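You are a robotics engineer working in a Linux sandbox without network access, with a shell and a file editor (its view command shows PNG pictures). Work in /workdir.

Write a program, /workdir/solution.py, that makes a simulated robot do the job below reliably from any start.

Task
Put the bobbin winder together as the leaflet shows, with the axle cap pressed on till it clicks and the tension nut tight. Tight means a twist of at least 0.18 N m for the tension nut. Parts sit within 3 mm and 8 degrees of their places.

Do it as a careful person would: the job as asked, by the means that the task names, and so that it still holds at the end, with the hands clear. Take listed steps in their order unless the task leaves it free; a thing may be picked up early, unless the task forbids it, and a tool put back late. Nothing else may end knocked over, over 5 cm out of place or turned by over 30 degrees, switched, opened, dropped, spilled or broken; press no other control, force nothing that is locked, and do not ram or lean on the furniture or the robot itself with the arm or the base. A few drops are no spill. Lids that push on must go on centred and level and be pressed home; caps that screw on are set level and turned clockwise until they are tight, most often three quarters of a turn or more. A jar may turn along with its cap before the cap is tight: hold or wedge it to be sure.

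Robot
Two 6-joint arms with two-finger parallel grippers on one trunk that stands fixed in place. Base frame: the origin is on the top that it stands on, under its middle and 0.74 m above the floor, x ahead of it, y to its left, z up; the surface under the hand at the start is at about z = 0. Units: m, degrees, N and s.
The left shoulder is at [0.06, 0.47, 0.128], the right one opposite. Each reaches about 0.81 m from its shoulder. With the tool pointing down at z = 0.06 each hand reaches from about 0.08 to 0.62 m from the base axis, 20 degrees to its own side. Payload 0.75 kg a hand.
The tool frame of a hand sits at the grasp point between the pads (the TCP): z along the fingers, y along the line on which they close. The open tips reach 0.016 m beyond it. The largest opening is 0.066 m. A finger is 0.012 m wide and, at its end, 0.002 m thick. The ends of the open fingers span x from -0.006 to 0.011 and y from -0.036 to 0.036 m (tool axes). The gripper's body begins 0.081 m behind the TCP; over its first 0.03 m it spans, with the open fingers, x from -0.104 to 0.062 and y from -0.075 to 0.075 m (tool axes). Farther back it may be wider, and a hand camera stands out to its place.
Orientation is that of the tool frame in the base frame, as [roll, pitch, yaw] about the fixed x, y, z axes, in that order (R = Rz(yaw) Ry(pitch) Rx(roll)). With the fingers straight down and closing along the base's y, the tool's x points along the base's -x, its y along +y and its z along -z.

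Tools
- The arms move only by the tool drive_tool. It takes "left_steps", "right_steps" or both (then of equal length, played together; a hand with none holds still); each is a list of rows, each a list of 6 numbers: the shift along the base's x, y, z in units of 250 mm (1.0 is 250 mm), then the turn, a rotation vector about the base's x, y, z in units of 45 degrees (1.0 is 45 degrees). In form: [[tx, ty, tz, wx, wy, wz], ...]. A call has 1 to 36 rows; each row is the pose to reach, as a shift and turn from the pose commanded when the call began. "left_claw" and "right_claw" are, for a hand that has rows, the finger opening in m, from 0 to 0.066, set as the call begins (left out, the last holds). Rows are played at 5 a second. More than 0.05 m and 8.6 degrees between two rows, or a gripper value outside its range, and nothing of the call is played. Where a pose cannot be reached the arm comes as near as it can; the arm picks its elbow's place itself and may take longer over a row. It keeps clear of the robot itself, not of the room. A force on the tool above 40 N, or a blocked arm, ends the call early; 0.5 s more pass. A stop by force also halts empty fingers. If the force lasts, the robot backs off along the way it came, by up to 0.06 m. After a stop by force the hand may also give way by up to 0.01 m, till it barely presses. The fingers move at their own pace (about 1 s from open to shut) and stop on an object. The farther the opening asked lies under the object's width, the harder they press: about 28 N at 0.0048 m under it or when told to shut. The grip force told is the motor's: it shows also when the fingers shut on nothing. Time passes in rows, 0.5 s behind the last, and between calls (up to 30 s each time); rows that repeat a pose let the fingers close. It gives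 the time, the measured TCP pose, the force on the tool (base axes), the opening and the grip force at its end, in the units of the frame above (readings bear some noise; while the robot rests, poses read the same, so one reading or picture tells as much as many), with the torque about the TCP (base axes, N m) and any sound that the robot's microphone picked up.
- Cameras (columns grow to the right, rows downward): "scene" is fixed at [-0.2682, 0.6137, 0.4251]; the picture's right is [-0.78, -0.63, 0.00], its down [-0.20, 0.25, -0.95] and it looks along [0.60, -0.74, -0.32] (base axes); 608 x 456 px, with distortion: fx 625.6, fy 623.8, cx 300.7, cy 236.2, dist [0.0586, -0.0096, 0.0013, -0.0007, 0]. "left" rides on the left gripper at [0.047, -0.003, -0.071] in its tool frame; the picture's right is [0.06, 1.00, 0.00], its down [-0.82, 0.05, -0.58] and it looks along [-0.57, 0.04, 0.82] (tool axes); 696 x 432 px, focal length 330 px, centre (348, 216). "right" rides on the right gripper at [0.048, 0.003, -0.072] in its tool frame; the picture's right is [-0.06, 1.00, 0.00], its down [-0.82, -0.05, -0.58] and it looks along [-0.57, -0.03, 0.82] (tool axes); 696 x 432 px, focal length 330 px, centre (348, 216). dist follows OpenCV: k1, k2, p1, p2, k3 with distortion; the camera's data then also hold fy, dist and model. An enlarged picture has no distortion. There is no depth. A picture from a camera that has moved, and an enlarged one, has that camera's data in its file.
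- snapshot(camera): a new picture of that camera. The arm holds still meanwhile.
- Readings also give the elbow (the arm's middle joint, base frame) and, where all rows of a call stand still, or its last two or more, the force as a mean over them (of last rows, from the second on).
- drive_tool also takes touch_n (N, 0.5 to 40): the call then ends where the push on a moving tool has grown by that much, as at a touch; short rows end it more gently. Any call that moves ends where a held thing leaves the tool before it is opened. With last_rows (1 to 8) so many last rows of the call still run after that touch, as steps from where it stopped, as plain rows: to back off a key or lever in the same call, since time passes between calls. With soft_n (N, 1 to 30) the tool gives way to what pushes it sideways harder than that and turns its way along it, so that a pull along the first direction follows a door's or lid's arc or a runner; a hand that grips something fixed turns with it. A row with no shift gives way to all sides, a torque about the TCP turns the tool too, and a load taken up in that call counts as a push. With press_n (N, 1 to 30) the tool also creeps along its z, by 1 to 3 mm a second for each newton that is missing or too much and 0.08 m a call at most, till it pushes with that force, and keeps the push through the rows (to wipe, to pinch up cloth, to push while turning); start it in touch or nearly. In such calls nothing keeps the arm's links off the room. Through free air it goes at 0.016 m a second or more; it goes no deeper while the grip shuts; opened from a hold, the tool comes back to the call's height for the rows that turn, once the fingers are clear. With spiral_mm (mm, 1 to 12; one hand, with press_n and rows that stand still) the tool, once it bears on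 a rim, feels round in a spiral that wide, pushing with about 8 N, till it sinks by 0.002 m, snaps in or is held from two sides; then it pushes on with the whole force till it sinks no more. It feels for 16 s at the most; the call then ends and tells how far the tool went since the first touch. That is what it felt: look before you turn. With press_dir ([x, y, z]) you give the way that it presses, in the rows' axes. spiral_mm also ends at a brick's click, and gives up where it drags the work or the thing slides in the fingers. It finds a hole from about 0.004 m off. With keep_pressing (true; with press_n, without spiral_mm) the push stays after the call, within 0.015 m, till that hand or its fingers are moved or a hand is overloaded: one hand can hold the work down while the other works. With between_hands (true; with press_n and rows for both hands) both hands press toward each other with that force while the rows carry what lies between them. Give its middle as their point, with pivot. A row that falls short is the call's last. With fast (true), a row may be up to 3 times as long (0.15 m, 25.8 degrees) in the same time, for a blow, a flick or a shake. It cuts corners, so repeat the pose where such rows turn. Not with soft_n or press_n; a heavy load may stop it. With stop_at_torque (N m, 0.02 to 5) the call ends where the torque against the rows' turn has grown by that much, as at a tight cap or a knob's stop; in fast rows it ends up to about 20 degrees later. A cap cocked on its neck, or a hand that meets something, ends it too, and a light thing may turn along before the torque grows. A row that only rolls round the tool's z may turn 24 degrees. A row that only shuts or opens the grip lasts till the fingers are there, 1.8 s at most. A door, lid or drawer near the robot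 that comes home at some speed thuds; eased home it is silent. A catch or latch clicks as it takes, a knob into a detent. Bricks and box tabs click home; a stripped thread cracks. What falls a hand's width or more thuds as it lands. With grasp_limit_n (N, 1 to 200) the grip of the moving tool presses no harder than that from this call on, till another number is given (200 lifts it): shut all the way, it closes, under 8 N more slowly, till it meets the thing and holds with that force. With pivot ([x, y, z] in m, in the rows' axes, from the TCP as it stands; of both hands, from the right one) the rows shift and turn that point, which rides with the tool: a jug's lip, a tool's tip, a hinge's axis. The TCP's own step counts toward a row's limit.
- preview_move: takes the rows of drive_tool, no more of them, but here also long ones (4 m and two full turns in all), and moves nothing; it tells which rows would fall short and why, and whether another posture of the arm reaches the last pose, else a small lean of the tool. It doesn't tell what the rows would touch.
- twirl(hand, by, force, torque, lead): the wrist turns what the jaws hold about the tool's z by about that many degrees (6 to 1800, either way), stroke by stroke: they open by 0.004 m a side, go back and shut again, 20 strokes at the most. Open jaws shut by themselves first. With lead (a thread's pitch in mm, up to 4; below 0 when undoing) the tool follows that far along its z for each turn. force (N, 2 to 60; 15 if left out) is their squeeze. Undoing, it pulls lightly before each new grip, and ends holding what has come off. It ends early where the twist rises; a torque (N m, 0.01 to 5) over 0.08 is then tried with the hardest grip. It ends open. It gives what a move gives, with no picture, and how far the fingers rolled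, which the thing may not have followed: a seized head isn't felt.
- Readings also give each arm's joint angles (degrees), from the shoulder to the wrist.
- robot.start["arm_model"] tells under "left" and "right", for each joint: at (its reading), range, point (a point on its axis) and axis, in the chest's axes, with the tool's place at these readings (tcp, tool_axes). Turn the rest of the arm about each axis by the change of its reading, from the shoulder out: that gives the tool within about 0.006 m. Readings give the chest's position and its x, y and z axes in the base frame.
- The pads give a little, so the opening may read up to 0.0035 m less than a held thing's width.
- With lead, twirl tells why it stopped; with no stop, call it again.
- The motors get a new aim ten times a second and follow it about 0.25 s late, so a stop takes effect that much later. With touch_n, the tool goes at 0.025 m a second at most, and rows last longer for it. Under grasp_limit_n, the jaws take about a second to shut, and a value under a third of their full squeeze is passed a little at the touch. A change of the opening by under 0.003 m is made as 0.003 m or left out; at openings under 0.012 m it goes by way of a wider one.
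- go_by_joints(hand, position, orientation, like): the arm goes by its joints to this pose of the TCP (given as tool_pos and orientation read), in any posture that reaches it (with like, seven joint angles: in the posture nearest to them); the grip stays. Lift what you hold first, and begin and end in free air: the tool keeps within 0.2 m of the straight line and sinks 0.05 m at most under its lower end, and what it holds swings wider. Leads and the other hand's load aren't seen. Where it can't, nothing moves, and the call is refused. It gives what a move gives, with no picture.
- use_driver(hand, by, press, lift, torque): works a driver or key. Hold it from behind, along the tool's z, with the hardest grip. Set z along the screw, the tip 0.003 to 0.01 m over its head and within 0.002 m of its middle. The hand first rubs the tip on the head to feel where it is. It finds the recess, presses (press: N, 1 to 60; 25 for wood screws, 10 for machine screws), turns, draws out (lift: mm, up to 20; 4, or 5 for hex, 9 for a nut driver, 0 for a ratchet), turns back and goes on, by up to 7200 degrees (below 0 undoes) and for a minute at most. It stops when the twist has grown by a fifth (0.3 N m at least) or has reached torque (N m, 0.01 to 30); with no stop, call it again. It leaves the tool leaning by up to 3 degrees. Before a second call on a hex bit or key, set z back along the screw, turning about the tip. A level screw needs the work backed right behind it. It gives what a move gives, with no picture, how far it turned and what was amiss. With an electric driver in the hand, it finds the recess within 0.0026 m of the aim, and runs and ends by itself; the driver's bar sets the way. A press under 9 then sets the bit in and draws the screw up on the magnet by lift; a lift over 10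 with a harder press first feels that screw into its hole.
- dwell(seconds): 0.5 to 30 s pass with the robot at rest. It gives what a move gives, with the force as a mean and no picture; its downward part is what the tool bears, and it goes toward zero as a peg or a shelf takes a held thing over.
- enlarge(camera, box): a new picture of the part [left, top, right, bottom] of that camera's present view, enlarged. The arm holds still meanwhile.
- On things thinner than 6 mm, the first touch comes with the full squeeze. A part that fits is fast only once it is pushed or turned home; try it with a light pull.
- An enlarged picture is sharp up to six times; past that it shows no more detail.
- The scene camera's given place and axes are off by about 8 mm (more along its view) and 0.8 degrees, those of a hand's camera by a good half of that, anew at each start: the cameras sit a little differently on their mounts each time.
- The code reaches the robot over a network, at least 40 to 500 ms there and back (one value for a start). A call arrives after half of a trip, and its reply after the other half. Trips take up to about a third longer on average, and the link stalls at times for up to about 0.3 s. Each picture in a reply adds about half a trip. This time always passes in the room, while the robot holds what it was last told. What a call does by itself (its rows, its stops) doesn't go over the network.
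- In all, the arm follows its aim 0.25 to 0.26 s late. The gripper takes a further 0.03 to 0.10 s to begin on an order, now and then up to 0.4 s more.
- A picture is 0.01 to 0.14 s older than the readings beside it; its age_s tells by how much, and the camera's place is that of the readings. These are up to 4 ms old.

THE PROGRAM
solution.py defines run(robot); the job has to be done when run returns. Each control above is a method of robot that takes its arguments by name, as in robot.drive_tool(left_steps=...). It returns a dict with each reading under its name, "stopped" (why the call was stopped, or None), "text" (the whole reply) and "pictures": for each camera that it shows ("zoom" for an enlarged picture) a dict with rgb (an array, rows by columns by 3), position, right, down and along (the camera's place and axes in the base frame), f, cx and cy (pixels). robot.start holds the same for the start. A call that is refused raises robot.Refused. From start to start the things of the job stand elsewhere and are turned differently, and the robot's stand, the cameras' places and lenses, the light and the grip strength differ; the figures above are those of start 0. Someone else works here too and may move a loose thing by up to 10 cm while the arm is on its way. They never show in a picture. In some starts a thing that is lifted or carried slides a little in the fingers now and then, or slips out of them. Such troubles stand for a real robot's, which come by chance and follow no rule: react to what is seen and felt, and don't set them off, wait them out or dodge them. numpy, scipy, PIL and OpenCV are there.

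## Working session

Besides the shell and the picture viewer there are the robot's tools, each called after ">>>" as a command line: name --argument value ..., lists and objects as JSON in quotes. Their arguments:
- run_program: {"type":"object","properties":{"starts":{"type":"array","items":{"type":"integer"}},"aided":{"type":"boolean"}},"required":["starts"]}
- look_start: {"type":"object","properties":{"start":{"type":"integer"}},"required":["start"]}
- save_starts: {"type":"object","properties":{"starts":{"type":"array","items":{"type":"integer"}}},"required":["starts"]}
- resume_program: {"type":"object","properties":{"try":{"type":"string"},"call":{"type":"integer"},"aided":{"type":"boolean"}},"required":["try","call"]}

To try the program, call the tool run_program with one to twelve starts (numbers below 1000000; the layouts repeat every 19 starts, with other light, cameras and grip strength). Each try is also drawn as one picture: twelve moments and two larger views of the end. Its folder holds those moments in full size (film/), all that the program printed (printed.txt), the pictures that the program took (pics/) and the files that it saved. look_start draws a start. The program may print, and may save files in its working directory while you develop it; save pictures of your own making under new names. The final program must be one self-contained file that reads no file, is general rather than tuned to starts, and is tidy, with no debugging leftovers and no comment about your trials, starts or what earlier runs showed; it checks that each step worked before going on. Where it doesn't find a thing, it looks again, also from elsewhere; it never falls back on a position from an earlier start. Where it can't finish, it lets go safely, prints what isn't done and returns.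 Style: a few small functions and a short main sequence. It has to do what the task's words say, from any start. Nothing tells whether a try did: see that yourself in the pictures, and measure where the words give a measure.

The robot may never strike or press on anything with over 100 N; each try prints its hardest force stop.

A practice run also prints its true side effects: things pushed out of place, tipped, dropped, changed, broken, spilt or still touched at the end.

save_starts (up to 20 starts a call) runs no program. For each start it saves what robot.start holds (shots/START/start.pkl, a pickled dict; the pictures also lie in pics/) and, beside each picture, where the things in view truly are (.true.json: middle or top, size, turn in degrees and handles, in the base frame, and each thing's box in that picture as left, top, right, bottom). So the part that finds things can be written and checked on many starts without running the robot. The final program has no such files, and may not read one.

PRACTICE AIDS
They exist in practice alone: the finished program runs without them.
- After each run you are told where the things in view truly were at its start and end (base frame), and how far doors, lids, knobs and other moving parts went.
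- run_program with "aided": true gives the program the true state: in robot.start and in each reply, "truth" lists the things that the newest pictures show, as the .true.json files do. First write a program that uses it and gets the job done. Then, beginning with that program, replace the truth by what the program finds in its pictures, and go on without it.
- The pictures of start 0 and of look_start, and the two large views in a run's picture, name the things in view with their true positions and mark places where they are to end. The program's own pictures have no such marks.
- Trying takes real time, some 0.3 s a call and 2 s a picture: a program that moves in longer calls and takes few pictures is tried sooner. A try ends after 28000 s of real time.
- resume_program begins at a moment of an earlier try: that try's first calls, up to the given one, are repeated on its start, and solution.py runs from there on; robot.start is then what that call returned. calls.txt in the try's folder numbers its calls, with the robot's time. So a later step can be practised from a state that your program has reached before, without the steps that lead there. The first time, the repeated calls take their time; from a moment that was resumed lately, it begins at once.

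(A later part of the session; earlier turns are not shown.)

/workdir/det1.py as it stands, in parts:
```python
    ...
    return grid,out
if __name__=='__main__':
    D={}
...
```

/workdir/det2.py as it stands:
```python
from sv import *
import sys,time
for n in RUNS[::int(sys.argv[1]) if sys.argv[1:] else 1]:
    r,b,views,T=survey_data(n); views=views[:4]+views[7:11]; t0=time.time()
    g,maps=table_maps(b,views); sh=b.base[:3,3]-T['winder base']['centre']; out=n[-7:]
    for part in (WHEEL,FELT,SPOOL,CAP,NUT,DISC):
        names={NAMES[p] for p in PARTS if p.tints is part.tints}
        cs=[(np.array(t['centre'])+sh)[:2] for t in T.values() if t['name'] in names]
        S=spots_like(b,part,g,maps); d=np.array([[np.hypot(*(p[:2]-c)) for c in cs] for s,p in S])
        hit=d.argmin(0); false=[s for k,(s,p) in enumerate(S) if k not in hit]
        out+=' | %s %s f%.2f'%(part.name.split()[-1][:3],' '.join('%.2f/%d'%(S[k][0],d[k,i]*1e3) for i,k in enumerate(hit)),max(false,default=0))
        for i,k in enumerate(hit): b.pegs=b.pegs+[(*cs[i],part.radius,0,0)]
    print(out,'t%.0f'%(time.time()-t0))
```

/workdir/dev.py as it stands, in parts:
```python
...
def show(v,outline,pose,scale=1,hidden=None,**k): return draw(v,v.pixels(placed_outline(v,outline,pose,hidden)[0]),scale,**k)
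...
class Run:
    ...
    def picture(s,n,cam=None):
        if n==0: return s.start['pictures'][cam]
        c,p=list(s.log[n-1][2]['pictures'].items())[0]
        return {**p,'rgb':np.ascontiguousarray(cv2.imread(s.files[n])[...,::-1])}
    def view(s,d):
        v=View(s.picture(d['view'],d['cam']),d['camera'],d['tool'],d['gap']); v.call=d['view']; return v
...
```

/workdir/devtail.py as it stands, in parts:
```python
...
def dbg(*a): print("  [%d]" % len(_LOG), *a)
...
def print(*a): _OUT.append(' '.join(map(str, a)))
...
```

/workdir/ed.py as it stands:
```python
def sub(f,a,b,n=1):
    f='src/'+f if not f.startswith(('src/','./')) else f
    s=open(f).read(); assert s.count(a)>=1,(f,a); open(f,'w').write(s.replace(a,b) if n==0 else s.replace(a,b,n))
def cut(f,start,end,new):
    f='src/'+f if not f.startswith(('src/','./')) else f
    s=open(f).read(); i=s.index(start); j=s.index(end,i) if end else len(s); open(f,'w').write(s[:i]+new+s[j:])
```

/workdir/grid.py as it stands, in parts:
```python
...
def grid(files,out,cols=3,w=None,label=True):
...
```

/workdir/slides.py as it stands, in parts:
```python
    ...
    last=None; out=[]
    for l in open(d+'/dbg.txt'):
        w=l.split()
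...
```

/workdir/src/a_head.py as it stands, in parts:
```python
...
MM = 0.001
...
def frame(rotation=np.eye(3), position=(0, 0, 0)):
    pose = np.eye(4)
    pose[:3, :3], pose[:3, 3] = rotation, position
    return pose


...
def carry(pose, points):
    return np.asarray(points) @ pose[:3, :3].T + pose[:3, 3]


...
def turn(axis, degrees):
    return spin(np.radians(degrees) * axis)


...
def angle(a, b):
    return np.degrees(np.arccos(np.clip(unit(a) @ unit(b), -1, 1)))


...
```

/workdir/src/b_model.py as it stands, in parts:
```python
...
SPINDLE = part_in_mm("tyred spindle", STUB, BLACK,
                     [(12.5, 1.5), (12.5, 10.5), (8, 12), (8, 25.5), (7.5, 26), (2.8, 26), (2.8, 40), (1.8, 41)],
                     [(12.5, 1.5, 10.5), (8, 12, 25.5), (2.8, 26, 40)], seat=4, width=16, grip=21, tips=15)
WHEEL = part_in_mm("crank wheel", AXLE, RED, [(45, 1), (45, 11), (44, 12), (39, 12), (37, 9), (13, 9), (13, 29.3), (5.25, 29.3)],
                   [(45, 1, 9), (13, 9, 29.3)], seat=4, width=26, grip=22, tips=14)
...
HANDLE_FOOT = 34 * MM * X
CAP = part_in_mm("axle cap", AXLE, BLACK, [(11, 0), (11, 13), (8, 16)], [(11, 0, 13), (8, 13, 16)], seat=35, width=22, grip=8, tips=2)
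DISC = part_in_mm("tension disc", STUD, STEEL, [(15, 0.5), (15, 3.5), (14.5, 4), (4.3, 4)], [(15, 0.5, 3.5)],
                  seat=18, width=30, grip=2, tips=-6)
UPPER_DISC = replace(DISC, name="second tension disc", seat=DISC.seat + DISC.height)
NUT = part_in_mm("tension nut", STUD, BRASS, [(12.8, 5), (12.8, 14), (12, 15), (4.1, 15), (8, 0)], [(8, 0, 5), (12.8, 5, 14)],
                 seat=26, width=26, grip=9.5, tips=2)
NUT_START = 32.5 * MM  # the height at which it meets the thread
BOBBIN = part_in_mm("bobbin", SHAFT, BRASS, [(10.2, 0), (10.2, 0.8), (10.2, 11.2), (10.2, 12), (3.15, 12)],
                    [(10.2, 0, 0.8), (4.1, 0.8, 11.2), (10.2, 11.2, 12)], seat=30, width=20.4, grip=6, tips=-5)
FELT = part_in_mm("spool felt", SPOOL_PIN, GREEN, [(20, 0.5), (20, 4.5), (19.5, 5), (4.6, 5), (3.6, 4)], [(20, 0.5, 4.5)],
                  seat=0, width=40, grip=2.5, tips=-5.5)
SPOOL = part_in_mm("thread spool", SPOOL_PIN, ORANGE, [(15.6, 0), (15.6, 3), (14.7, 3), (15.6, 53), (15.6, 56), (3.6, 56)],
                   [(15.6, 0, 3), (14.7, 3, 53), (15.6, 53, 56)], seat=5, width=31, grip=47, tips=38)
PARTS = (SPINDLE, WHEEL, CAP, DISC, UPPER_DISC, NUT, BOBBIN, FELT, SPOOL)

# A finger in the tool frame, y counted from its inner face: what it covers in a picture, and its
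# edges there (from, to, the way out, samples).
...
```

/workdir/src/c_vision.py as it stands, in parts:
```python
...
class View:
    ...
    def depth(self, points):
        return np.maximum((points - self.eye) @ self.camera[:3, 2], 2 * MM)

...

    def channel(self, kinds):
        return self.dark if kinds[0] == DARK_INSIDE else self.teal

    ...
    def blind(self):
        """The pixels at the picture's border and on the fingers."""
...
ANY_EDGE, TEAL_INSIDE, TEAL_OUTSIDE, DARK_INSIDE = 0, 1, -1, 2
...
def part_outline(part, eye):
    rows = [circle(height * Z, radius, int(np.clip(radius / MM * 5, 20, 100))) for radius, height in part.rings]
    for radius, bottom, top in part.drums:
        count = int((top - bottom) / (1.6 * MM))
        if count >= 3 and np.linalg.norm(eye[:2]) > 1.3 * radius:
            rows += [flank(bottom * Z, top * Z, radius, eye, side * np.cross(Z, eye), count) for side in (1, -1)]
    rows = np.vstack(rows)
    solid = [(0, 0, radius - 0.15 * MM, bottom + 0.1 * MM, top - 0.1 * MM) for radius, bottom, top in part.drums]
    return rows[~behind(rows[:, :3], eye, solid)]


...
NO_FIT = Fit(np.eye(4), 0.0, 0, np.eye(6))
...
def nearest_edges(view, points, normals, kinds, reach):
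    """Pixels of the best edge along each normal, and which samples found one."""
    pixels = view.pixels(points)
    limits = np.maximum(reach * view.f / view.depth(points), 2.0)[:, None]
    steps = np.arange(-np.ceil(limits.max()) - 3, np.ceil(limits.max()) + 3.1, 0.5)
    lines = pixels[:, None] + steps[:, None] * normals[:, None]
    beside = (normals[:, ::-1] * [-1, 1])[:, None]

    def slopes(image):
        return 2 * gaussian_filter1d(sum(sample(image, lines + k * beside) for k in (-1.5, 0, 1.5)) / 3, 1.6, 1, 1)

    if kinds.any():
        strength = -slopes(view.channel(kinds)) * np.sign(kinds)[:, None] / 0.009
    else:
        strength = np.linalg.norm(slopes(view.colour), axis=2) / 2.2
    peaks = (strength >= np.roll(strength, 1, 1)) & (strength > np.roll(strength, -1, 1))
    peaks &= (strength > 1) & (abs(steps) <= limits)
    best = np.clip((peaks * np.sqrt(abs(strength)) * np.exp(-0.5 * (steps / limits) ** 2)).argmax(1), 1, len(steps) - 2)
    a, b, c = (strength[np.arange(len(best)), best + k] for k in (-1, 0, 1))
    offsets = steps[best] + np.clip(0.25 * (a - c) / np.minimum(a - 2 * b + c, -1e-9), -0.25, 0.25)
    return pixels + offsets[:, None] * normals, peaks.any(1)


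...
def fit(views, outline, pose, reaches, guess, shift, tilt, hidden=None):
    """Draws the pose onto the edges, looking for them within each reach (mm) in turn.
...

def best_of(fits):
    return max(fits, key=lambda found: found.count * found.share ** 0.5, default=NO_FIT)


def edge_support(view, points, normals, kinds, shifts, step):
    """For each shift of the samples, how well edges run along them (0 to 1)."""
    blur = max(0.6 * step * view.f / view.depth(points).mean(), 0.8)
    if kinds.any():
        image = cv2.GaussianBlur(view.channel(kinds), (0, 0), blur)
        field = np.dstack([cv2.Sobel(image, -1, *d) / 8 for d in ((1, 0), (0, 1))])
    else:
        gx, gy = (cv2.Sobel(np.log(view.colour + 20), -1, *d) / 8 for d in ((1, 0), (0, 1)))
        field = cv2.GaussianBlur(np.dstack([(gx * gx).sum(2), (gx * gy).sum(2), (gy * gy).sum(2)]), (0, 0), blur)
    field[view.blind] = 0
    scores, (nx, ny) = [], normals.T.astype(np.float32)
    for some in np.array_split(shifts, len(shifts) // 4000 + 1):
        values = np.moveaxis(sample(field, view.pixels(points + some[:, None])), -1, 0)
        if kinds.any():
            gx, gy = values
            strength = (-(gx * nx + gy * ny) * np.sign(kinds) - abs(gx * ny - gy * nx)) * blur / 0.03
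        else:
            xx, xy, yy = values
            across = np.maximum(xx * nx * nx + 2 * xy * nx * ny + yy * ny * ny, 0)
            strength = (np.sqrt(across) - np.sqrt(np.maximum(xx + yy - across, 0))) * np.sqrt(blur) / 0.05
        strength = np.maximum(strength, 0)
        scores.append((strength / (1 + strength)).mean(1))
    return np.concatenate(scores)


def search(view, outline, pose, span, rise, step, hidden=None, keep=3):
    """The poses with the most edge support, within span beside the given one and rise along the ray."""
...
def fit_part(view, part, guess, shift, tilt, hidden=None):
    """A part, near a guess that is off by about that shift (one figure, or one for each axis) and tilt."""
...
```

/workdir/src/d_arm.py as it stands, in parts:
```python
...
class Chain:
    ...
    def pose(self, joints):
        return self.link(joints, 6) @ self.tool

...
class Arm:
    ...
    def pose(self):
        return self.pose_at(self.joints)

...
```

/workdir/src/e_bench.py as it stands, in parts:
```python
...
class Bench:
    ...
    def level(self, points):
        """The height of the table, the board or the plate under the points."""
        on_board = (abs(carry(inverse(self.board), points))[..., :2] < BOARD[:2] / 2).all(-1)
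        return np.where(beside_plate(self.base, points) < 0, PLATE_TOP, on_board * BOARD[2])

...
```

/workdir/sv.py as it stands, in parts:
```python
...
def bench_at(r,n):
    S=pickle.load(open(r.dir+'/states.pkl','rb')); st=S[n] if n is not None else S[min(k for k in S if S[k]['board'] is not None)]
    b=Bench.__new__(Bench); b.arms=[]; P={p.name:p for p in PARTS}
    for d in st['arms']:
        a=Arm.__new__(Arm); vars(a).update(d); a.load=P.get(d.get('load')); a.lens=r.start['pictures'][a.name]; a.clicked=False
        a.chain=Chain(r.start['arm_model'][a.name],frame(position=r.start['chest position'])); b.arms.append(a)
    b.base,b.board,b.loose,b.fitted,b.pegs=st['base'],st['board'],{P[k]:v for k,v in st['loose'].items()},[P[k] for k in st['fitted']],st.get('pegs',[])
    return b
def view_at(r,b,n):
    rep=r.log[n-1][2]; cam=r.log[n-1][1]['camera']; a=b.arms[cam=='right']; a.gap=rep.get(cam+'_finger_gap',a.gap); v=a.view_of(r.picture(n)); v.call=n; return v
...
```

>>> run_program --starts '[0,1,3,4,6,7,8,11,12,17]' --aided true

```text
start 0: the program ran to its end; ended at 449 s after 242 calls; force stops 0; side effects: none; picture: runs/032_start0/film.png
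truly, at the start (base frame, m): winder base middle [0.233, -0.012, 0.042], turned 132.0 degrees; crank wheel middle [0.364, -0.224, 0.027], turned -129.0 degrees; tyred spindle middle [0.268, -0.295, 0.027], turned 55.0 degrees; brass bobbin middle [0.219, -0.2, 0.02], turned -89.0 degrees; tension disc middle [0.28, 0.221, 0.016], turned -89.0 degrees; tension disc middle [0.281, 0.151, 0.016], turned -89.0 degrees; spool felt middle [0.355, 0.223, 0.017], turned -89.0 degrees; thread spool middle [0.401, 0.022, 0.034], turned -130.0 degrees; axle cap middle [0.129, -0.238, 0.014], turned 19.0 degrees; tension nut middle [0.388, 0.303, 0.008], turned 83.0 degrees; bobbin winder board middle [0.285, -0.029, 0.009], turned -89.0 degrees; bobbin winder leaflet middle [0.578, -0.042, 0.133], turned -88.0 degrees; blue toddler t-shirt middle [0.339, -0.506, 0.032], its own corners (two of the hem, then the upper outer ends) [[0.418, -0.501, 0.001], [0.346, -0.51, 0.001], [0.29, -0.408, 0.001], [0.394, -0.583, 0.001]], the middle of its top edge [0.255, -0.483, 0.005], 20% lying open
truly, at the end (base frame, m): winder base middle [0.233, -0.012, 0.042], turned 132.0 degrees; crank wheel middle [0.294, -0.132, 0.041], turned -129.0 degrees; tyred spindle middle [0.27, -0.294, 0.027], turned 45.0 degrees; brass bobbin middle [0.234, -0.093, 0.032], turned -51.0 degrees; tension disc middle [0.28, 0.221, 0.016], turned -89.0 degrees; tension disc middle [0.287, 0.065, 0.008], turned -105.0 degrees; spool felt middle [0.239, 0.015, 0.029], turned -85.0 degrees; thread spool middle [0.324, -0.044, 0.054], turned -133.0 degrees; axle cap middle [0.13, -0.238, 0.014], turned 13.0 degrees; tension nut middle [0.32, 0.134, 0.014], turned 84.0 degrees; bobbin winder board middle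 [0.285, -0.029, 0.009], turned -89.0 degrees; blue toddler t-shirt middle [0.339, -0.506, 0.032], its own corners (two of the hem, then the upper outer ends) [[0.418, -0.501, 0.001], [0.346, -0.51, 0.001], [0.29, -0.408, 0.001], [0.394, -0.583, 0.001]], the middle of its top edge [0.255, -0.483, 0.005], 20% lying open; bobbin winder leaflet middle [0.578, -0.042, 0.133], turned -88.0 degrees

start 1: the program ran to its end; ended at 529 s after 244 calls; force stops 0; side effects: none; picture: runs/032_start1/film.png
truly, at the start (base frame, m): winder base middle [0.242, -0.022, 0.042], turned -90.0 degrees; crank wheel middle [0.359, -0.246, 0.027], turned 90.0 degrees; tyred spindle middle [0.145, -0.077, 0.027], turned 100.0 degrees; brass bobbin middle [0.172, -0.192, 0.02], turned -90.0 degrees; tension disc middle [0.242, 0.228, 0.016], turned -90.0 degrees; tension disc middle [0.242, 0.158, 0.016], turned -90.0 degrees; spool felt middle [0.317, 0.228, 0.017], turned -90.0 degrees; thread spool middle [0.347, -0.081, 0.034], turned 79.0 degrees; axle cap middle [0.045, -0.09, 0.008], turned 33.0 degrees; bobbin winder leaflet middle [0.524, -0.022, 0.133], turned -89.0 degrees; bobbin winder board middle [0.242, -0.022, 0.009], turned -90.0 degrees
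truly, at the end (base frame, m): winder base middle [0.242, -0.022, 0.042], turned -90.0 degrees; crank wheel middle [0.327, -0.194, 0.027], turned 90.0 degrees; tyred spindle middle [0.219, -0.026, 0.047], turned 110.0 degrees; brass bobbin middle [0.185, -0.16, 0.012], turned -55.0 degrees; tension disc middle [0.242, 0.228, 0.016], turned -90.0 degrees; tension disc middle [0.22, 0.131, 0.008], turned 35.0 degrees; spool felt middle [0.288, 0.111, 0.009], turned -92.0 degrees; thread spool middle [0.302, -0.053, 0.054], turned 75.0 degrees; axle cap middle [0.187, -0.072, 0.034], turned 36.0 degrees; tension nut middle [0.12, 0.06, 0.014], turned -168.0 degrees; bobbin winder board middle [0.242, -0.022, 0.009], turned -90.0 degrees; bobbin winder leaflet middle [0.524, -0.022, 0.133], turned -89.0 degrees

start 3: the program ran to its end; ended at 417 s after 246 calls; force stops 0; side effects: none; picture: runs/032_start3/film.png
truly, at the start (base frame, m): winder base middle [0.292, -0.022, 0.042], turned -90.0 degrees; crank wheel middle [0.372, -0.238, 0.027], turned -110.0 degrees; tyred spindle middle [0.183, -0.088, 0.027], turned -105.0 degrees; brass bobbin middle [0.222, -0.192, 0.02], turned -90.0 degrees; tension disc middle [0.292, 0.228, 0.016], turned -90.0 degrees; tension disc middle [0.292, 0.158, 0.016], turned -90.0 degrees; spool felt middle [0.367, 0.228, 0.017], turned -90.0 degrees; thread spool middle [0.426, 0.203, 0.034], turned 70.0 degrees; axle cap middle [0.197, -0.011, 0.014], turned -30.0 degrees; tension nut middle [0.153, 0.124, 0.014], turned -60.0 degrees; bobbin winder board middle [0.292, -0.022, 0.009], turned -90.0 degrees; bobbin winder leaflet middle [0.577, -0.017, 0.133], turned -92.0 degrees
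truly, at the end (base frame, m): winder base middle [0.292, -0.022, 0.042], turned -90.0 degrees; crank wheel middle [0.349, -0.192, 0.027], turned -109.0 degrees; tyred spindle middle [0.27, -0.03, 0.047], turned -115.0 degrees; brass bobbin middle [0.24, -0.111, 0.032], turned -70.0 degrees; tension disc middle [0.292, 0.228, 0.016], turned -90.0 degrees; tension disc middle [0.149, -0.003, 0.008], turned -119.0 degrees; spool felt middle [0.37, 0.228, 0.018], turned -84.0 degrees; thread spool middle [0.353, 0.11, 0.034], turned 74.0 degrees; axle cap middle [0.27, -0.058, 0.034], turned -42.0 degrees; tension nut middle [0.185, 0.121, 0.019], turned -38.0 degrees; bobbin winder board middle [0.292, -0.022, 0.009], turned -90.0 degrees; blue toddler t-shirt middle [0.339, -0.506, 0.032], its own corners (two of the hem, then the upper outer ends) [[0.418, -0.502, 0.001], [0.346, -0.51, 0.001], [0.29, -0.408, 0.001], [0.394, -0.583, 0.001]], the middle of its top edge [0.255, -0.483, 0.005], 20% lying open; bobbin winder leaflet middle [0.577, -0.017, 0.133], turned -92.0 degrees

start 4: the program ran to its end; ended at 503 s after 244 calls; force stops 0; side effects: none; picture: runs/032_start4/film.png
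truly, at the start (base frame, m): winder base middle [0.242, 0.028, 0.042], turned -90.0 degrees; crank wheel middle [0.279, -0.167, 0.027], turned 150.0 degrees; tyred spindle middle [0.109, 0.071, 0.027], turned 68.0 degrees; brass bobbin middle [0.172, -0.142, 0.02], turned -90.0 degrees; tension disc middle [0.242, 0.278, 0.016], turned -90.0 degrees; tension disc middle [0.242, 0.208, 0.016], turned -90.0 degrees; spool felt middle [0.317, 0.278, 0.017], turned -90.0 degrees; thread spool middle [0.39, 0.038, 0.034], turned 95.0 degrees; axle cap middle [0.07, -0.305, 0.008], turned 125.0 degrees; tension nut middle [0.194, 0.308, 0.014], turned 177.0 degrees; bobbin winder board middle [0.242, 0.028, 0.009], turned -90.0 degrees; bobbin winder leaflet middle [0.528, 0.091, 0.133], turned -90.0 degrees
truly, at the end (base frame, m): winder base middle [0.242, 0.028, 0.042], turned -90.0 degrees; crank wheel middle [0.28, -0.167, 0.027], turned 150.0 degrees; tyred spindle middle [0.108, 0.074, 0.027], turned 70.0 degrees; brass bobbin middle [0.223, -0.009, 0.032], turned -65.0 degrees; tension disc middle [0.242, 0.278, 0.016], turned -90.0 degrees; tension disc middle [0.259, 0.238, 0.008], turned 45.0 degrees; spool felt middle [0.317, 0.278, 0.017], turned -87.0 degrees; thread spool middle [0.404, 0.102, 0.021], turned 81.0 degrees; axle cap middle [0.121, -0.187, 0.017], turned 147.0 degrees; tension nut middle [0.212, 0.116, 0.034], turned 175.0 degrees; bobbin winder board middle [0.242, 0.028, 0.009], turned -90.0 degrees; blue toddler t-shirt middle [0.289, -0.456, 0.032], its own corners (two of the hem, then the upper outer ends) [[0.368, -0.452, 0.001], [0.296, -0.46, 0.001], [0.24, -0.358, 0.001], [0.344, -0.533, 0.001]], the middle of its top edge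 [0.205, -0.433, 0.005], 20% lying open; bobbin winder leaflet middle [0.528, 0.091, 0.133], turned -90.0 degrees
tyred spindle the tyred spindle is not in the fingers as it was

start 6: the program ran to its end; ended at 495 s after 242 calls; force stops 0; side effects: none; picture: runs/032_start6/film.png
truly, at the start (base frame, m): winder base middle [0.243, -0.056, 0.042], turned -90.0 degrees; crank wheel middle [0.275, -0.272, 0.027], turned -112.0 degrees; tyred spindle middle [0.118, -0.183, 0.027], turned -38.0 degrees; brass bobbin middle [0.173, -0.226, 0.02], turned -90.0 degrees; tension disc middle [0.243, 0.194, 0.016], turned -90.0 degrees; tension disc middle [0.243, 0.124, 0.016], turned -90.0 degrees; spool felt middle [0.318, 0.194, 0.017], turned -90.0 degrees; thread spool middle [0.366, -0.009, 0.034], turned 92.0 degrees; axle cap middle [0.112, -0.317, 0.014], turned 5.0 degrees; tension nut middle [0.386, 0.234, 0.014], turned -49.0 degrees; bobbin winder leaflet middle [0.532, -0.004, 0.133], turned -89.0 degrees; bobbin winder board middle [0.243, -0.056, 0.009], turned -90.0 degrees; blue toddler t-shirt middle [0.289, -0.556, 0.032], its own corners (two of the hem, then the upper outer ends) [[0.368, -0.552, 0.001], [0.296, -0.56, 0.001], [0.24, -0.458, 0.001], [0.344, -0.633, 0.001]], the middle of its top edge [0.205, -0.533, 0.005], 20% lying open
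truly, at the end (base frame, m): winder base middle [0.243, -0.056, 0.042], turned -90.0 degrees; crank wheel middle [0.244, -0.108, 0.058], turned -115.0 degrees; tyred spindle middle [0.209, -0.035, 0.035], turned -146.0 degrees; tension disc middle [0.243, 0.194, 0.016], turned -90.0 degrees; tension disc middle [0.212, 0.006, 0.046], turned -91.0 degrees; spool felt middle [0.28, 0.049, 0.029], turned -85.0 degrees; thread spool middle [0.352, -0.004, 0.021], turned 93.0 degrees; axle cap middle [0.142, -0.27, 0.014], turned 4.0 degrees; tension nut middle [0.385, 0.236, 0.014], turned -49.0 degrees; blue toddler t-shirt middle [0.289, -0.556, 0.032], its own corners (two of the hem, then the upper outer ends) [[0.368, -0.552, 0.001], [0.296, -0.56, 0.001], [0.24, -0.458, 0.001], [0.344, -0.633, 0.001]], the middle of its top edge [0.205, -0.533, 0.005], 20% lying open; bobbin winder leaflet middle [0.532, -0.004, 0.133], turned -89.0 degrees; bobbin winder board middle [0.243, -0.056, 0.009], turned -90.0 degrees

start 7: the program ran to its end; ended at 431 s after 245 calls; force stops 0; side effects: none; picture: runs/032_start7/film.png
truly, at the start (base frame, m): winder base middle [0.292, -0.072, 0.042], turned -90.0 degrees; crank wheel middle [0.363, -0.283, 0.027], turned 46.0 degrees; tyred spindle middle [0.077, -0.25, 0.021], turned -156.0 degrees; brass bobbin middle [0.222, -0.242, 0.02], turned -90.0 degrees; tension disc middle [0.292, 0.178, 0.016], turned -90.0 degrees; tension disc middle [0.292, 0.108, 0.016], turned -90.0 degrees; spool felt middle [0.367, 0.178, 0.017], turned -90.0 degrees; thread spool middle [0.416, -0.091, 0.034], turned 83.0 degrees; axle cap middle [0.183, -0.094, 0.014], turned 99.0 degrees; tension nut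 middle [0.447, -0.048, 0.014], turned -3.0 degrees; bobbin winder board middle [0.292, -0.072, 0.009], turned -90.0 degrees; bobbin winder leaflet middle [0.579, -0.072, 0.133], turned -89.0 degrees; blue toddler t-shirt middle [0.339, -0.556, 0.032], its own corners (two of the hem, then the upper outer ends) [[0.418, -0.551, 0.001], [0.346, -0.56, 0.001], [0.29, -0.458, 0.001], [0.394, -0.633, 0.001]], the middle of its top edge [0.255, -0.533, 0.005], 20% lying open
truly, at the end (base frame, m): winder base middle [0.292, -0.072, 0.042], turned -90.0 degrees; crank wheel middle [0.362, -0.282, 0.027], turned 46.0 degrees; tyred spindle middle [0.076, -0.201, 0.021], turned -146.0 degrees; brass bobbin middle [0.222, -0.242, 0.02], turned -89.0 degrees; tension disc middle [0.292, 0.178, 0.016], turned -90.0 degrees; tension disc middle [0.26, -0.01, 0.046], turned -95.0 degrees; spool felt middle [0.291, 0.006, 0.029], turned -92.0 degrees; thread spool middle [0.413, -0.087, 0.034], turned 82.0 degrees; axle cap middle [0.182, -0.093, 0.014], turned 99.0 degrees; tension nut middle [0.445, -0.048, 0.014], turned -3.0 degrees; bobbin winder board middle [0.292, -0.072, 0.009], turned -90.0 degrees; bobbin winder leaflet middle [0.579, -0.072, 0.133], turned -89.0 degrees

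start 8: the program ran to its end; ended at 459 s after 218 calls; force stops 0; side effects: none; picture: runs/032_start8/film.png
truly, at the start (base frame, m): winder base middle [0.213, 0.019, 0.042], turned 180.0 degrees; crank wheel middle [0.341, -0.159, 0.027], turned -89.0 degrees; tyred spindle middle [0.089, -0.266, 0.027], turned 151.0 degrees; brass bobbin middle [0.172, -0.143, 0.02], turned -88.0 degrees; tension disc middle [0.227, 0.279, 0.016], turned -88.0 degrees; tension disc middle [0.23, 0.209, 0.016], turned -88.0 degrees; spool felt middle [0.302, 0.282, 0.017], turned -88.0 degrees; thread spool middle [0.184, 0.157, 0.034], turned -75.0 degrees; axle cap middle [0.086, -0.201, 0.014], turned -171.0 degrees; tension nut middle [0.399, 0.274, 0.011], turned -22.0 degrees; bobbin winder leaflet middle [0.522, 0.028, 0.133], turned -90.0 degrees; bobbin winder board middle [0.236, 0.029, 0.009], turned -88.0 degrees; blue toddler t-shirt middle [0.289, -0.456, 0.032], its own corners (two of the hem, then the upper outer ends) [[0.368, -0.452, 0.001], [0.296, -0.46, 0.001], [0.24, -0.358, 0.001], [0.344, -0.533, 0.001]], the middle of its top edge [0.205, -0.433, 0.005], 20% lying open
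truly, at the end (base frame, m): winder base middle [0.213, 0.019, 0.042], turned 180.0 degrees; crank wheel middle [0.252, -0.076, 0.039], turned -91.0 degrees; tyred spindle middle [0.134, -0.162, 0.027], turned 151.0 degrees; brass bobbin middle [0.205, -0.033, 0.032], turned -65.0 degrees; tension disc middle [0.227, 0.279, 0.016], turned -88.0 degrees; tension disc middle [0.231, 0.207, 0.018], turned -104.0 degrees; spool felt middle [0.296, 0.134, 0.009], turned -85.0 degrees; thread spool middle [0.201, 0.128, 0.034], turned -76.0 degrees; axle cap middle [0.11, 0.051, 0.037], turned -44.0 degrees; tension nut middle [0.399, 0.274, 0.011], turned -22.0 degrees; blue toddler t-shirt middle [0.289, -0.456, 0.032], its own corners (two of the hem, then the upper outer ends) [[0.368, -0.452, 0.001], [0.296, -0.46, 0.001], [0.24, -0.358, 0.001], [0.344, -0.533, 0.001]], the middle of its top edge [0.205, -0.433, 0.005], 20% lying open; bobbin winder leaflet middle [0.522, 0.028, 0.133], turned -90.0 degrees; bobbin winder board middle [0.236, 0.029, 0.009], turned -88.0 degrees

start 11: the program ran to its end; ended at 414 s after 230 calls; force stops 0; side effects: none; picture: runs/032_start11/film.png
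truly, at the start (base frame, m): winder base middle [0.242, 0.028, 0.042], turned -90.0 degrees; crank wheel middle [0.342, -0.187, 0.027], turned -56.0 degrees; tyred spindle middle [0.089, -0.215, 0.027], turned 106.0 degrees; brass bobbin middle [0.172, -0.142, 0.02], turned -90.0 degrees; tension disc middle [0.242, 0.278, 0.016], turned -90.0 degrees; tension disc middle [0.242, 0.208, 0.016], turned -90.0 degrees; spool felt middle [0.317, 0.278, 0.017], turned -90.0 degrees; thread spool middle [0.356, 0.106, 0.034], turned -110.0 degrees; axle cap middle [0.104, -0.328, 0.008], turned 105.0 degrees; tension nut middle [0.266, 0.352, 0.008], turned 102.0 degrees; bobbin winder leaflet middle [0.526, 0.05, 0.133], turned -91.0 degrees; bobbin winder board middle [0.242, 0.028, 0.009], turned -90.0 degrees; blue toddler t-shirt middle [0.289, -0.456, 0.032], its own corners (two of the hem, then the upper outer ends) [[0.368, -0.452, 0.001], [0.296, -0.46, 0.001], [0.24, -0.358, 0.001], [0.344, -0.533, 0.001]], the middle of its top edge [0.205, -0.433, 0.005], 20% lying open
truly, at the end (base frame, m): winder base middle [0.242, 0.028, 0.042], turned -90.0 degrees; crank wheel middle [0.329, -0.162, 0.027], turned -56.0 degrees; tyred spindle middle [0.089, -0.214, 0.027], turned 110.0 degrees; brass bobbin middle [0.209, -0.067, 0.032], turned -98.0 degrees; tension disc middle [0.242, 0.278, 0.016], turned -90.0 degrees; tension disc middle [0.24, 0.192, 0.014], turned -99.0 degrees; spool felt middle [0.28, 0.136, 0.029], turned -84.0 degrees; thread spool middle [0.354, 0.105, 0.034], turned -115.0 degrees; axle cap middle [0.162, -0.196, 0.014], turned 104.0 degrees; tension nut middle [0.219, 0.117, 0.034], turned 103.0 degrees; bobbin winder board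 middle [0.242, 0.028, 0.009], turned -90.0 degrees; blue toddler t-shirt middle [0.289, -0.456, 0.032], its own corners (two of the hem, then the upper outer ends) [[0.368, -0.452, 0.001], [0.296, -0.46, 0.001], [0.24, -0.358, 0.001], [0.344, -0.533, 0.001]], the middle of its top edge [0.205, -0.433, 0.005], 20% lying open; bobbin winder leaflet middle [0.526, 0.05, 0.133], turned -91.0 degrees
tyred spindle the right arm was stopped: stopped in row 5 (right hand): the held thing left the tool; the commanded pose is now the measured one

start 12: the program ran to its end; ended at 446 s after 229 calls; force stops 0; side effects: none; picture: runs/032_start12/film.png
truly, at the start (base frame, m): winder base middle [0.311, 0.035, 0.042], turned 164.0 degrees; crank wheel middle [0.431, -0.25, 0.027], turned 161.0 degrees; tyred spindle middle [0.227, -0.25, 0.027], turned 162.0 degrees; brass bobbin middle [0.272, -0.192, 0.02], turned -90.0 degrees; tension disc middle [0.342, 0.228, 0.016], turned -90.0 degrees; tension disc middle [0.342, 0.158, 0.016], turned -90.0 degrees; spool felt middle [0.417, 0.228, 0.017], turned -90.0 degrees; thread spool middle [0.48, 0.106, 0.034], turned -169.0 degrees; axle cap middle [0.102, -0.049, 0.008], turned -178.0 degrees; tension nut middle [0.288, 0.27, 0.014], turned 64.0 degrees; bobbin winder board middle [0.342, -0.022, 0.009], turned -90.0 degrees; bobbin winder leaflet middle [0.622, -0.022, 0.133], turned -90.0 degrees; blue toddler t-shirt middle [0.389, -0.506, 0.032], its own corners (two of the hem, then the upper outer ends) [[0.468, -0.501, 0.001], [0.396, -0.51, 0.001], [0.34, -0.408, 0.001], [0.444, -0.583, 0.001]], the middle of its top edge [0.305, -0.483, 0.005], 20% lying open
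truly, at the end (base frame, m): winder base middle [0.311, 0.035, 0.042], turned 164.0 degrees; crank wheel middle [0.432, -0.25, 0.027], turned 156.0 degrees; tyred spindle middle [0.318, -0.071, 0.015], turned 9.0 degrees; brass bobbin middle [0.272, -0.101, 0.012], turned 24.0 degrees; tension disc middle [0.342, 0.228, 0.016], turned -90.0 degrees; tension disc middle [0.342, 0.158, 0.016], turned -78.0 degrees; spool felt middle [0.357, 0.096, 0.027], turned -84.0 degrees; thread spool middle [0.277, 0.148, 0.021], turned 164.0 degrees; axle cap middle [0.135, -0.023, 0.008], turned -25.0 degrees; tension nut middle [0.35, 0.127, 0.014], turned 64.0 degrees; bobbin winder board middle [0.342, -0.022, 0.009], turned -90.0 degrees; blue toddler t-shirt middle [0.389, -0.506, 0.032], its own corners (two of the hem, then the upper outer ends) [[0.468, -0.501, 0.001], [0.396, -0.51, 0.001], [0.34, -0.408, 0.001], [0.444, -0.583, 0.001]], the middle of its top edge [0.305, -0.483, 0.005], 20% lying open; bobbin winder leaflet middle [0.622, -0.022, 0.133], turned -90.0 degrees
crank wheel the right arm was stopped: stopped in row 6 (right hand): the held thing left the tool; the commanded pose is now the measured one

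start 17: the program ran to its end; ended at 398 s after 236 calls; force stops 0; side effects: none; picture: runs/032_start17/film.png
truly, at the start (base frame, m): winder base middle [0.292, -0.072, 0.042], turned -90.0 degrees; crank wheel middle [0.363, -0.245, 0.027], turned 94.0 degrees; tyred spindle middle [0.195, -0.085, 0.027], turned -158.0 degrees; brass bobbin middle [0.222, -0.242, 0.02], turned -90.0 degrees; tension disc middle [0.292, 0.178, 0.016], turned -90.0 degrees; tension disc middle [0.292, 0.108, 0.016], turned -90.0 degrees; spool felt middle [0.367, 0.178, 0.017], turned -90.0 degrees; thread spool middle [0.419, -0.048, 0.034], turned 59.0 degrees; axle cap middle [0.196, -0.042, 0.014], turned -9.0 degrees; tension nut middle [0.269, 0.225, 0.014], turned -98.0 degrees; bobbin winder board middle [0.292, -0.072, 0.009], turned -90.0 degrees; bobbin winder leaflet middle [0.579, -0.096, 0.133], turned -89.0 degrees
truly, at the end (base frame, m): winder base middle [0.292, -0.072, 0.042], turned -90.0 degrees; crank wheel middle [0.354, -0.223, 0.037], turned 93.0 degrees; tyred spindle middle [0.171, -0.081, 0.015], turned -46.0 degrees; brass bobbin middle [0.241, -0.203, 0.012], turned 32.0 degrees; tension disc middle [0.292, 0.178, 0.016], turned -90.0 degrees; tension disc middle [0.27, 0.036, 0.028], turned -104.0 degrees; spool felt middle [0.368, 0.175, 0.018], turned -92.0 degrees; thread spool middle [0.412, -0.055, 0.034], turned 61.0 degrees; axle cap middle [0.196, -0.037, 0.014], turned -6.0 degrees; tension nut middle [0.264, 0.136, 0.014], turned -98.0 degrees; bobbin winder board middle [0.292, -0.072, 0.009], turned -90.0 degrees; blue toddler t-shirt middle [0.339, -0.556, 0.032], its own corners (two of the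 hem, then the upper outer ends) [[0.418, -0.551, 0.001], [0.346, -0.56, 0.001], [0.29, -0.458, 0.001], [0.394, -0.633, 0.001]], the middle of its top edge [0.255, -0.533, 0.005], 20% lying open; bobbin winder leaflet middle [0.579, -0.096, 0.133], turned -89.0 degrees
```

```bash
cd /workdir
for d in runs/032_*; do echo -n "$(basename $d): "; sed -n '/LOOK/,$p' $d/dbg.txt | grep CLOSE | awk '{k=$3 $4; if(k!=p && $7>4) printf "%s%s z%s t%s | ", $1,$3,$6,$7; p=k}'; echo; done; grep -B6 "not in the fingers" runs/032_start4/dbg.txt | cut -c1-120
cat > t8.py <<'EOF'
from sv import *
import re
ims=[]
for d in sorted(glob.glob('runs/032_*')):
    r=Run(d); txt=open(d+'/dbg.txt').read().split('LOOK')[1]
    for m in re.finditer(r'\[(\d+)\] CLOSE (\w+) (\S+) (\S+) (\S+) (\S+)',txt):
        if float(m[6])>30:
            im=r.picture(int(m[1]))['rgb'][:,132:564,::-1].copy(); cv2.putText(im,'%s %s t%s'%(d[14:],m[1],m[6]),(5,30),0,1,(0,255,255),2); ims.append(im)
print(len(ims)); grid(ims,'v/a.png',8,240)
EOF
python3 t8.py
```

```text
032_start0: [200]wheel z41 t20 | 
032_start1: [220]disc z8 t180 | 
032_start11: [210]disc z14 t24 | 
032_start12: [194]spindle z15 t107 | [200]bobbin z12 t180 | [213]felt z27 t11 | [217]spool z21 t90 | [222]cap z8 t180 | 
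032_start17: [197]wheel z37 t14 | [201]spindle z15 t106 | [205]bobbin z12 t180 | [220]felt z18 t28 | 
032_start3: [224]disc z8 t180 | [230]felt z18 t24 | [244]nut z19 t90 | 
032_start4: [224]disc z8 t180 | [232]spool z21 t90 | [237]cap z17 t89 | 
032_start6: [203]spindle z35 t107 | [229]spool z21 t90 | 
032_start7: [228]felt z29 t180 | 
032_start8: [179]wheel z39 t16 | [198]disc z18 t23 | [210]cap z37 t90 | [216]nut z11 t42 | 
  [58] CLOSE cap 70 -305 8 0
  [61] CLOSE nut 194 308 14 0
  [63] CLOSE nut 194 308 14 0
  [67] measure tyred spindle moved -0.3 0.9 0.4 tilt 0.3 share 0.81 197
  [69] measure tyred spindle moved 0.0 -0.2 0.4 tilt 0.2 share 0.88 190
  [75] at grasp -0.9 0.1 2.1
tyred spindle the tyred spindle is not in the fingers as it was
34
```

View /workdir/v/a.png

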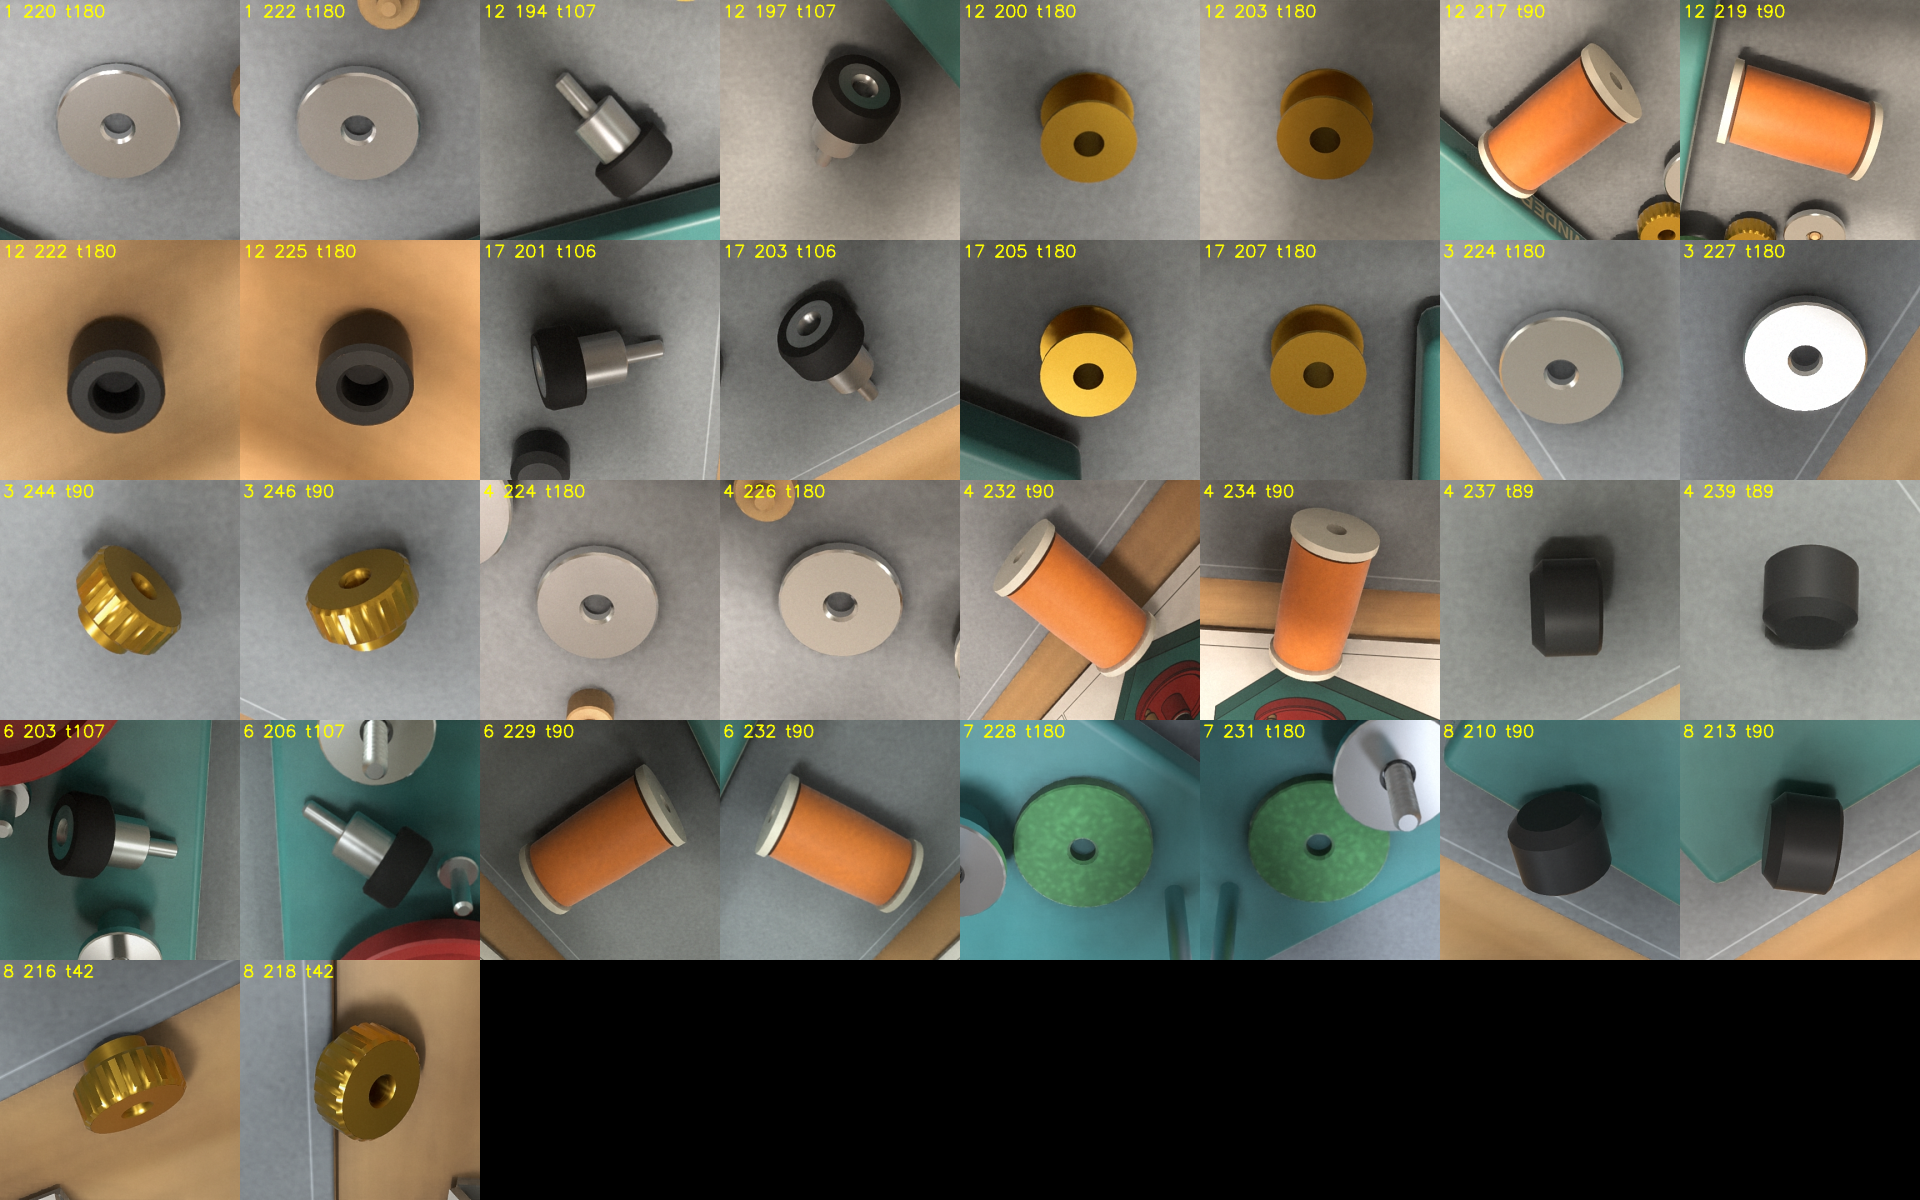

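```bash
cd /workdir && cat > /tmp/e5.py <<'EOF'
import sys; sys.path.insert(0,'/workdir')
from ed import *
sub('b_model.py', '[(12.5, 1.5), (12.5, 10.5),', '[(4, 0), (7.6, 0), (12.5, 1.5), (12.5, 10.5),')
sub('b_model.py', '[(11, 0), (11, 13), (8, 16)]', '[(6.7, 0), (11, 0), (11, 13), (8, 16)]')
sub('b_model.py', '[(12.8, 5), (12.8, 14), (12, 15), (4.1, 15), (8, 0)]', '[(4.1, 0), (8, 0), (12.8, 5), (12.8, 14), (12, 15), (4.1, 15)]')
sub('b_model.py', '[(10.2, 0), (10.2, 0.8),', '[(3.15, 0), (10.2, 0), (10.2, 0.8),')
sub('b_model.py', '[(15.6, 0), (15.6, 3), (14.7, 3), (15.6, 53)', '[(3.6, 0), (15.6, 0), (15.6, 3), (14.7, 3), (15.6, 53)')
sub('b_model.py', 'NUT, BOBBIN, FELT, SPOOL)\n', 'NUT, BOBBIN, FELT, SPOOL)\nREVERSIBLE = (DISC, UPPER_DISC, BOBBIN, FELT, SPOOL)\n')
sub('c_vision.py', '''    solid = [(0, 0, radius - 0.15 * MM, bottom + 0.1 * MM, top - 0.1 * MM) for''', '''    solid = [(0, 0, radius - 0.15 * MM, bottom + 0.1 * MM, top - 0.1 * MM) for''')
cut('c_vision.py', 'def edge_support', '    scores, (nx, ny)', '''@lru_cache(4)
def edge_field(view, kind, blur):
    """The slope of the channel in which edges of this kind show; for any edge, the colours' structure tensor."""
    if kind:
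        image = cv2.GaussianBlur(view.channel(kind), (0, 0), blur)
        field = np.dstack([cv2.Sobel(image, -1, *d) / 8 for d in ((1, 0), (0, 1))])
    else:
        gx, gy = (cv2.Sobel(np.log(view.colour + 20), -1, *d) / 8 for d in ((1, 0), (0, 1)))
        field = cv2.GaussianBlur(np.dstack([(gx * gx).sum(2), (gx * gy).sum(2), (gy * gy).sum(2)]), (0, 0), blur)
    return field * ~view.blind[..., None]


def edge_support(view, points, normals, kinds, shifts, step):
    """For each shift of the samples, how well edges run along them (0 to 1)."""
    blur = max(round(1.2 * step * view.f / view.depth(points).mean()) / 2, 0.8)
    field = edge_field(view, kinds[0], blur)
''')
sub('c_vision.py', '''    def channel(self, kinds):
        return self.dark if kinds[0] == DARK_INSIDE''', '''    def channel(self, kind):
        return self.dark if kind == DARK_INSIDE''')
sub('c_vision.py', 'view.channel(kinds))', 'view.channel(kinds[0]))')
open('src/c_vision.py','a').write('''

def resting(part, rotation, point):
    """The part turned so, with its middle over the point and its lowest edge at the point's height."""
    (radii, heights), axis = part.rings.T, rotation[:, 2]
    lowest = (heights * axis[2] - radii * np.hypot(*axis[:2])).min()
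    return frame(rotation, point - axis * [1, 1, 0] * part.height / 2 - lowest * Z)


def fit_any_way(view, part, point, hidden=None):
    """A part that stands, leans or lies near this point of the table."""
    outline, span, fits = partial(part_outline, part), 8 * MM + part.radius / 2, []
    for tilt in np.arange(0, 46 if part is WHEEL else 91 if part in REVERSIBLE else 181, 22.5):
        for yaw in np.linspace(0, 360, int(15.5 * np.sin(np.radians(tilt))) + 1, endpoint=False):
            guess = resting(part, turn(Z, yaw) @ turn(Y, tilt), point + 2 * MM * Z)
            fits += [fit([view], outline, start, (4, 3, 2, 1.5), start, 8 * MM, 15.0, hidden)
                     for start in search(view, outline, guess, span, 0, span / 10, hidden, keep=1 + 2 * (tilt == 0))]
    fits = fits[:3] + sorted(fits[3:], key=merit)[-6:]
    return best_of(fit_part(view, part, found.pose, 2 * MM, 8.0, hidden) for found in fits)
''')
sub('c_vision.py', '''def best_of(fits):
    return max(fits, key=lambda found: found.count * found.share ** 0.5, default=NO_FIT)''', '''def merit(found):
    return found.count * found.share ** 0.5


def best_of(fits):
    return max(fits, key=merit, default=NO_FIT)''')
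EOF
python3 /tmp/e5.py; cat > id0.py <<'EOF'
from sv import *
import re,sys,time
P={p.name.split()[-1]:p for p in PARTS[::-1]}
def items(which):
    for d in sorted(glob.glob('runs/032_*')):
        r=Run(d); b=bench_at(r,None); b.loose={}; txt=open(d+'/dbg.txt').read().split('LOOK')
        T=[t for c in r.log[:31] for t in c[2].get('truth',[]) if t['name']=='winder base'][0]; sh=(b.base[:3,3]-T['centre'])*[1,1,0]
        for k in (0,1):
            for m in re.finditer(r'\[(\d+)\] CLOSE (\w+) (\S+) (\S+) (\S+) (\S+)',txt[k]):
                if which(k,m[2],float(m[6])): yield d[14:],int(m[1]),b,view_at(r,b,int(m[1])),P[m[2]],np.array([float(m[i]) for i in (3,4,5)])*MM+sh,float(m[6])
if __name__=='__main__':
    ims=[]; rng=np.random.default_rng(0)
    for name,n,b,v,part,c,tilt in items(lambda k,p,t: 4<t<179 or t>179 and p=='cap'):
        t0=time.time(); pt=c*[1,1,0]+b.level(c)*Z+np.r_[rng.normal(size=2)*3*MM,0]
        f=fit_any_way(v,part,pt); e=carry(f.pose,part.height/2*Z)-c
        im=show(v,partial(part_outline,part),f.pose)[:,132:564].copy()
        cv2.putText(im,'%s %d t%d/%d'%(name,n,tilt,angle(f.pose[:3,2],Z)),(5,30),0,1,(0,255,255),2); cv2.putText(im,'%.2f %d e%d %.1fs'%(f.share,f.count,np.linalg.norm(e)*1e3,time.time()-t0),(5,420),0,1,(0,255,255),2); ims.append(im)
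    grid(ims,'v/a.png',8,240)
EOF
time python3 id0.py
```

```text
real	1m48.831s
user	1m47.397s
sys	0m0.516s
```

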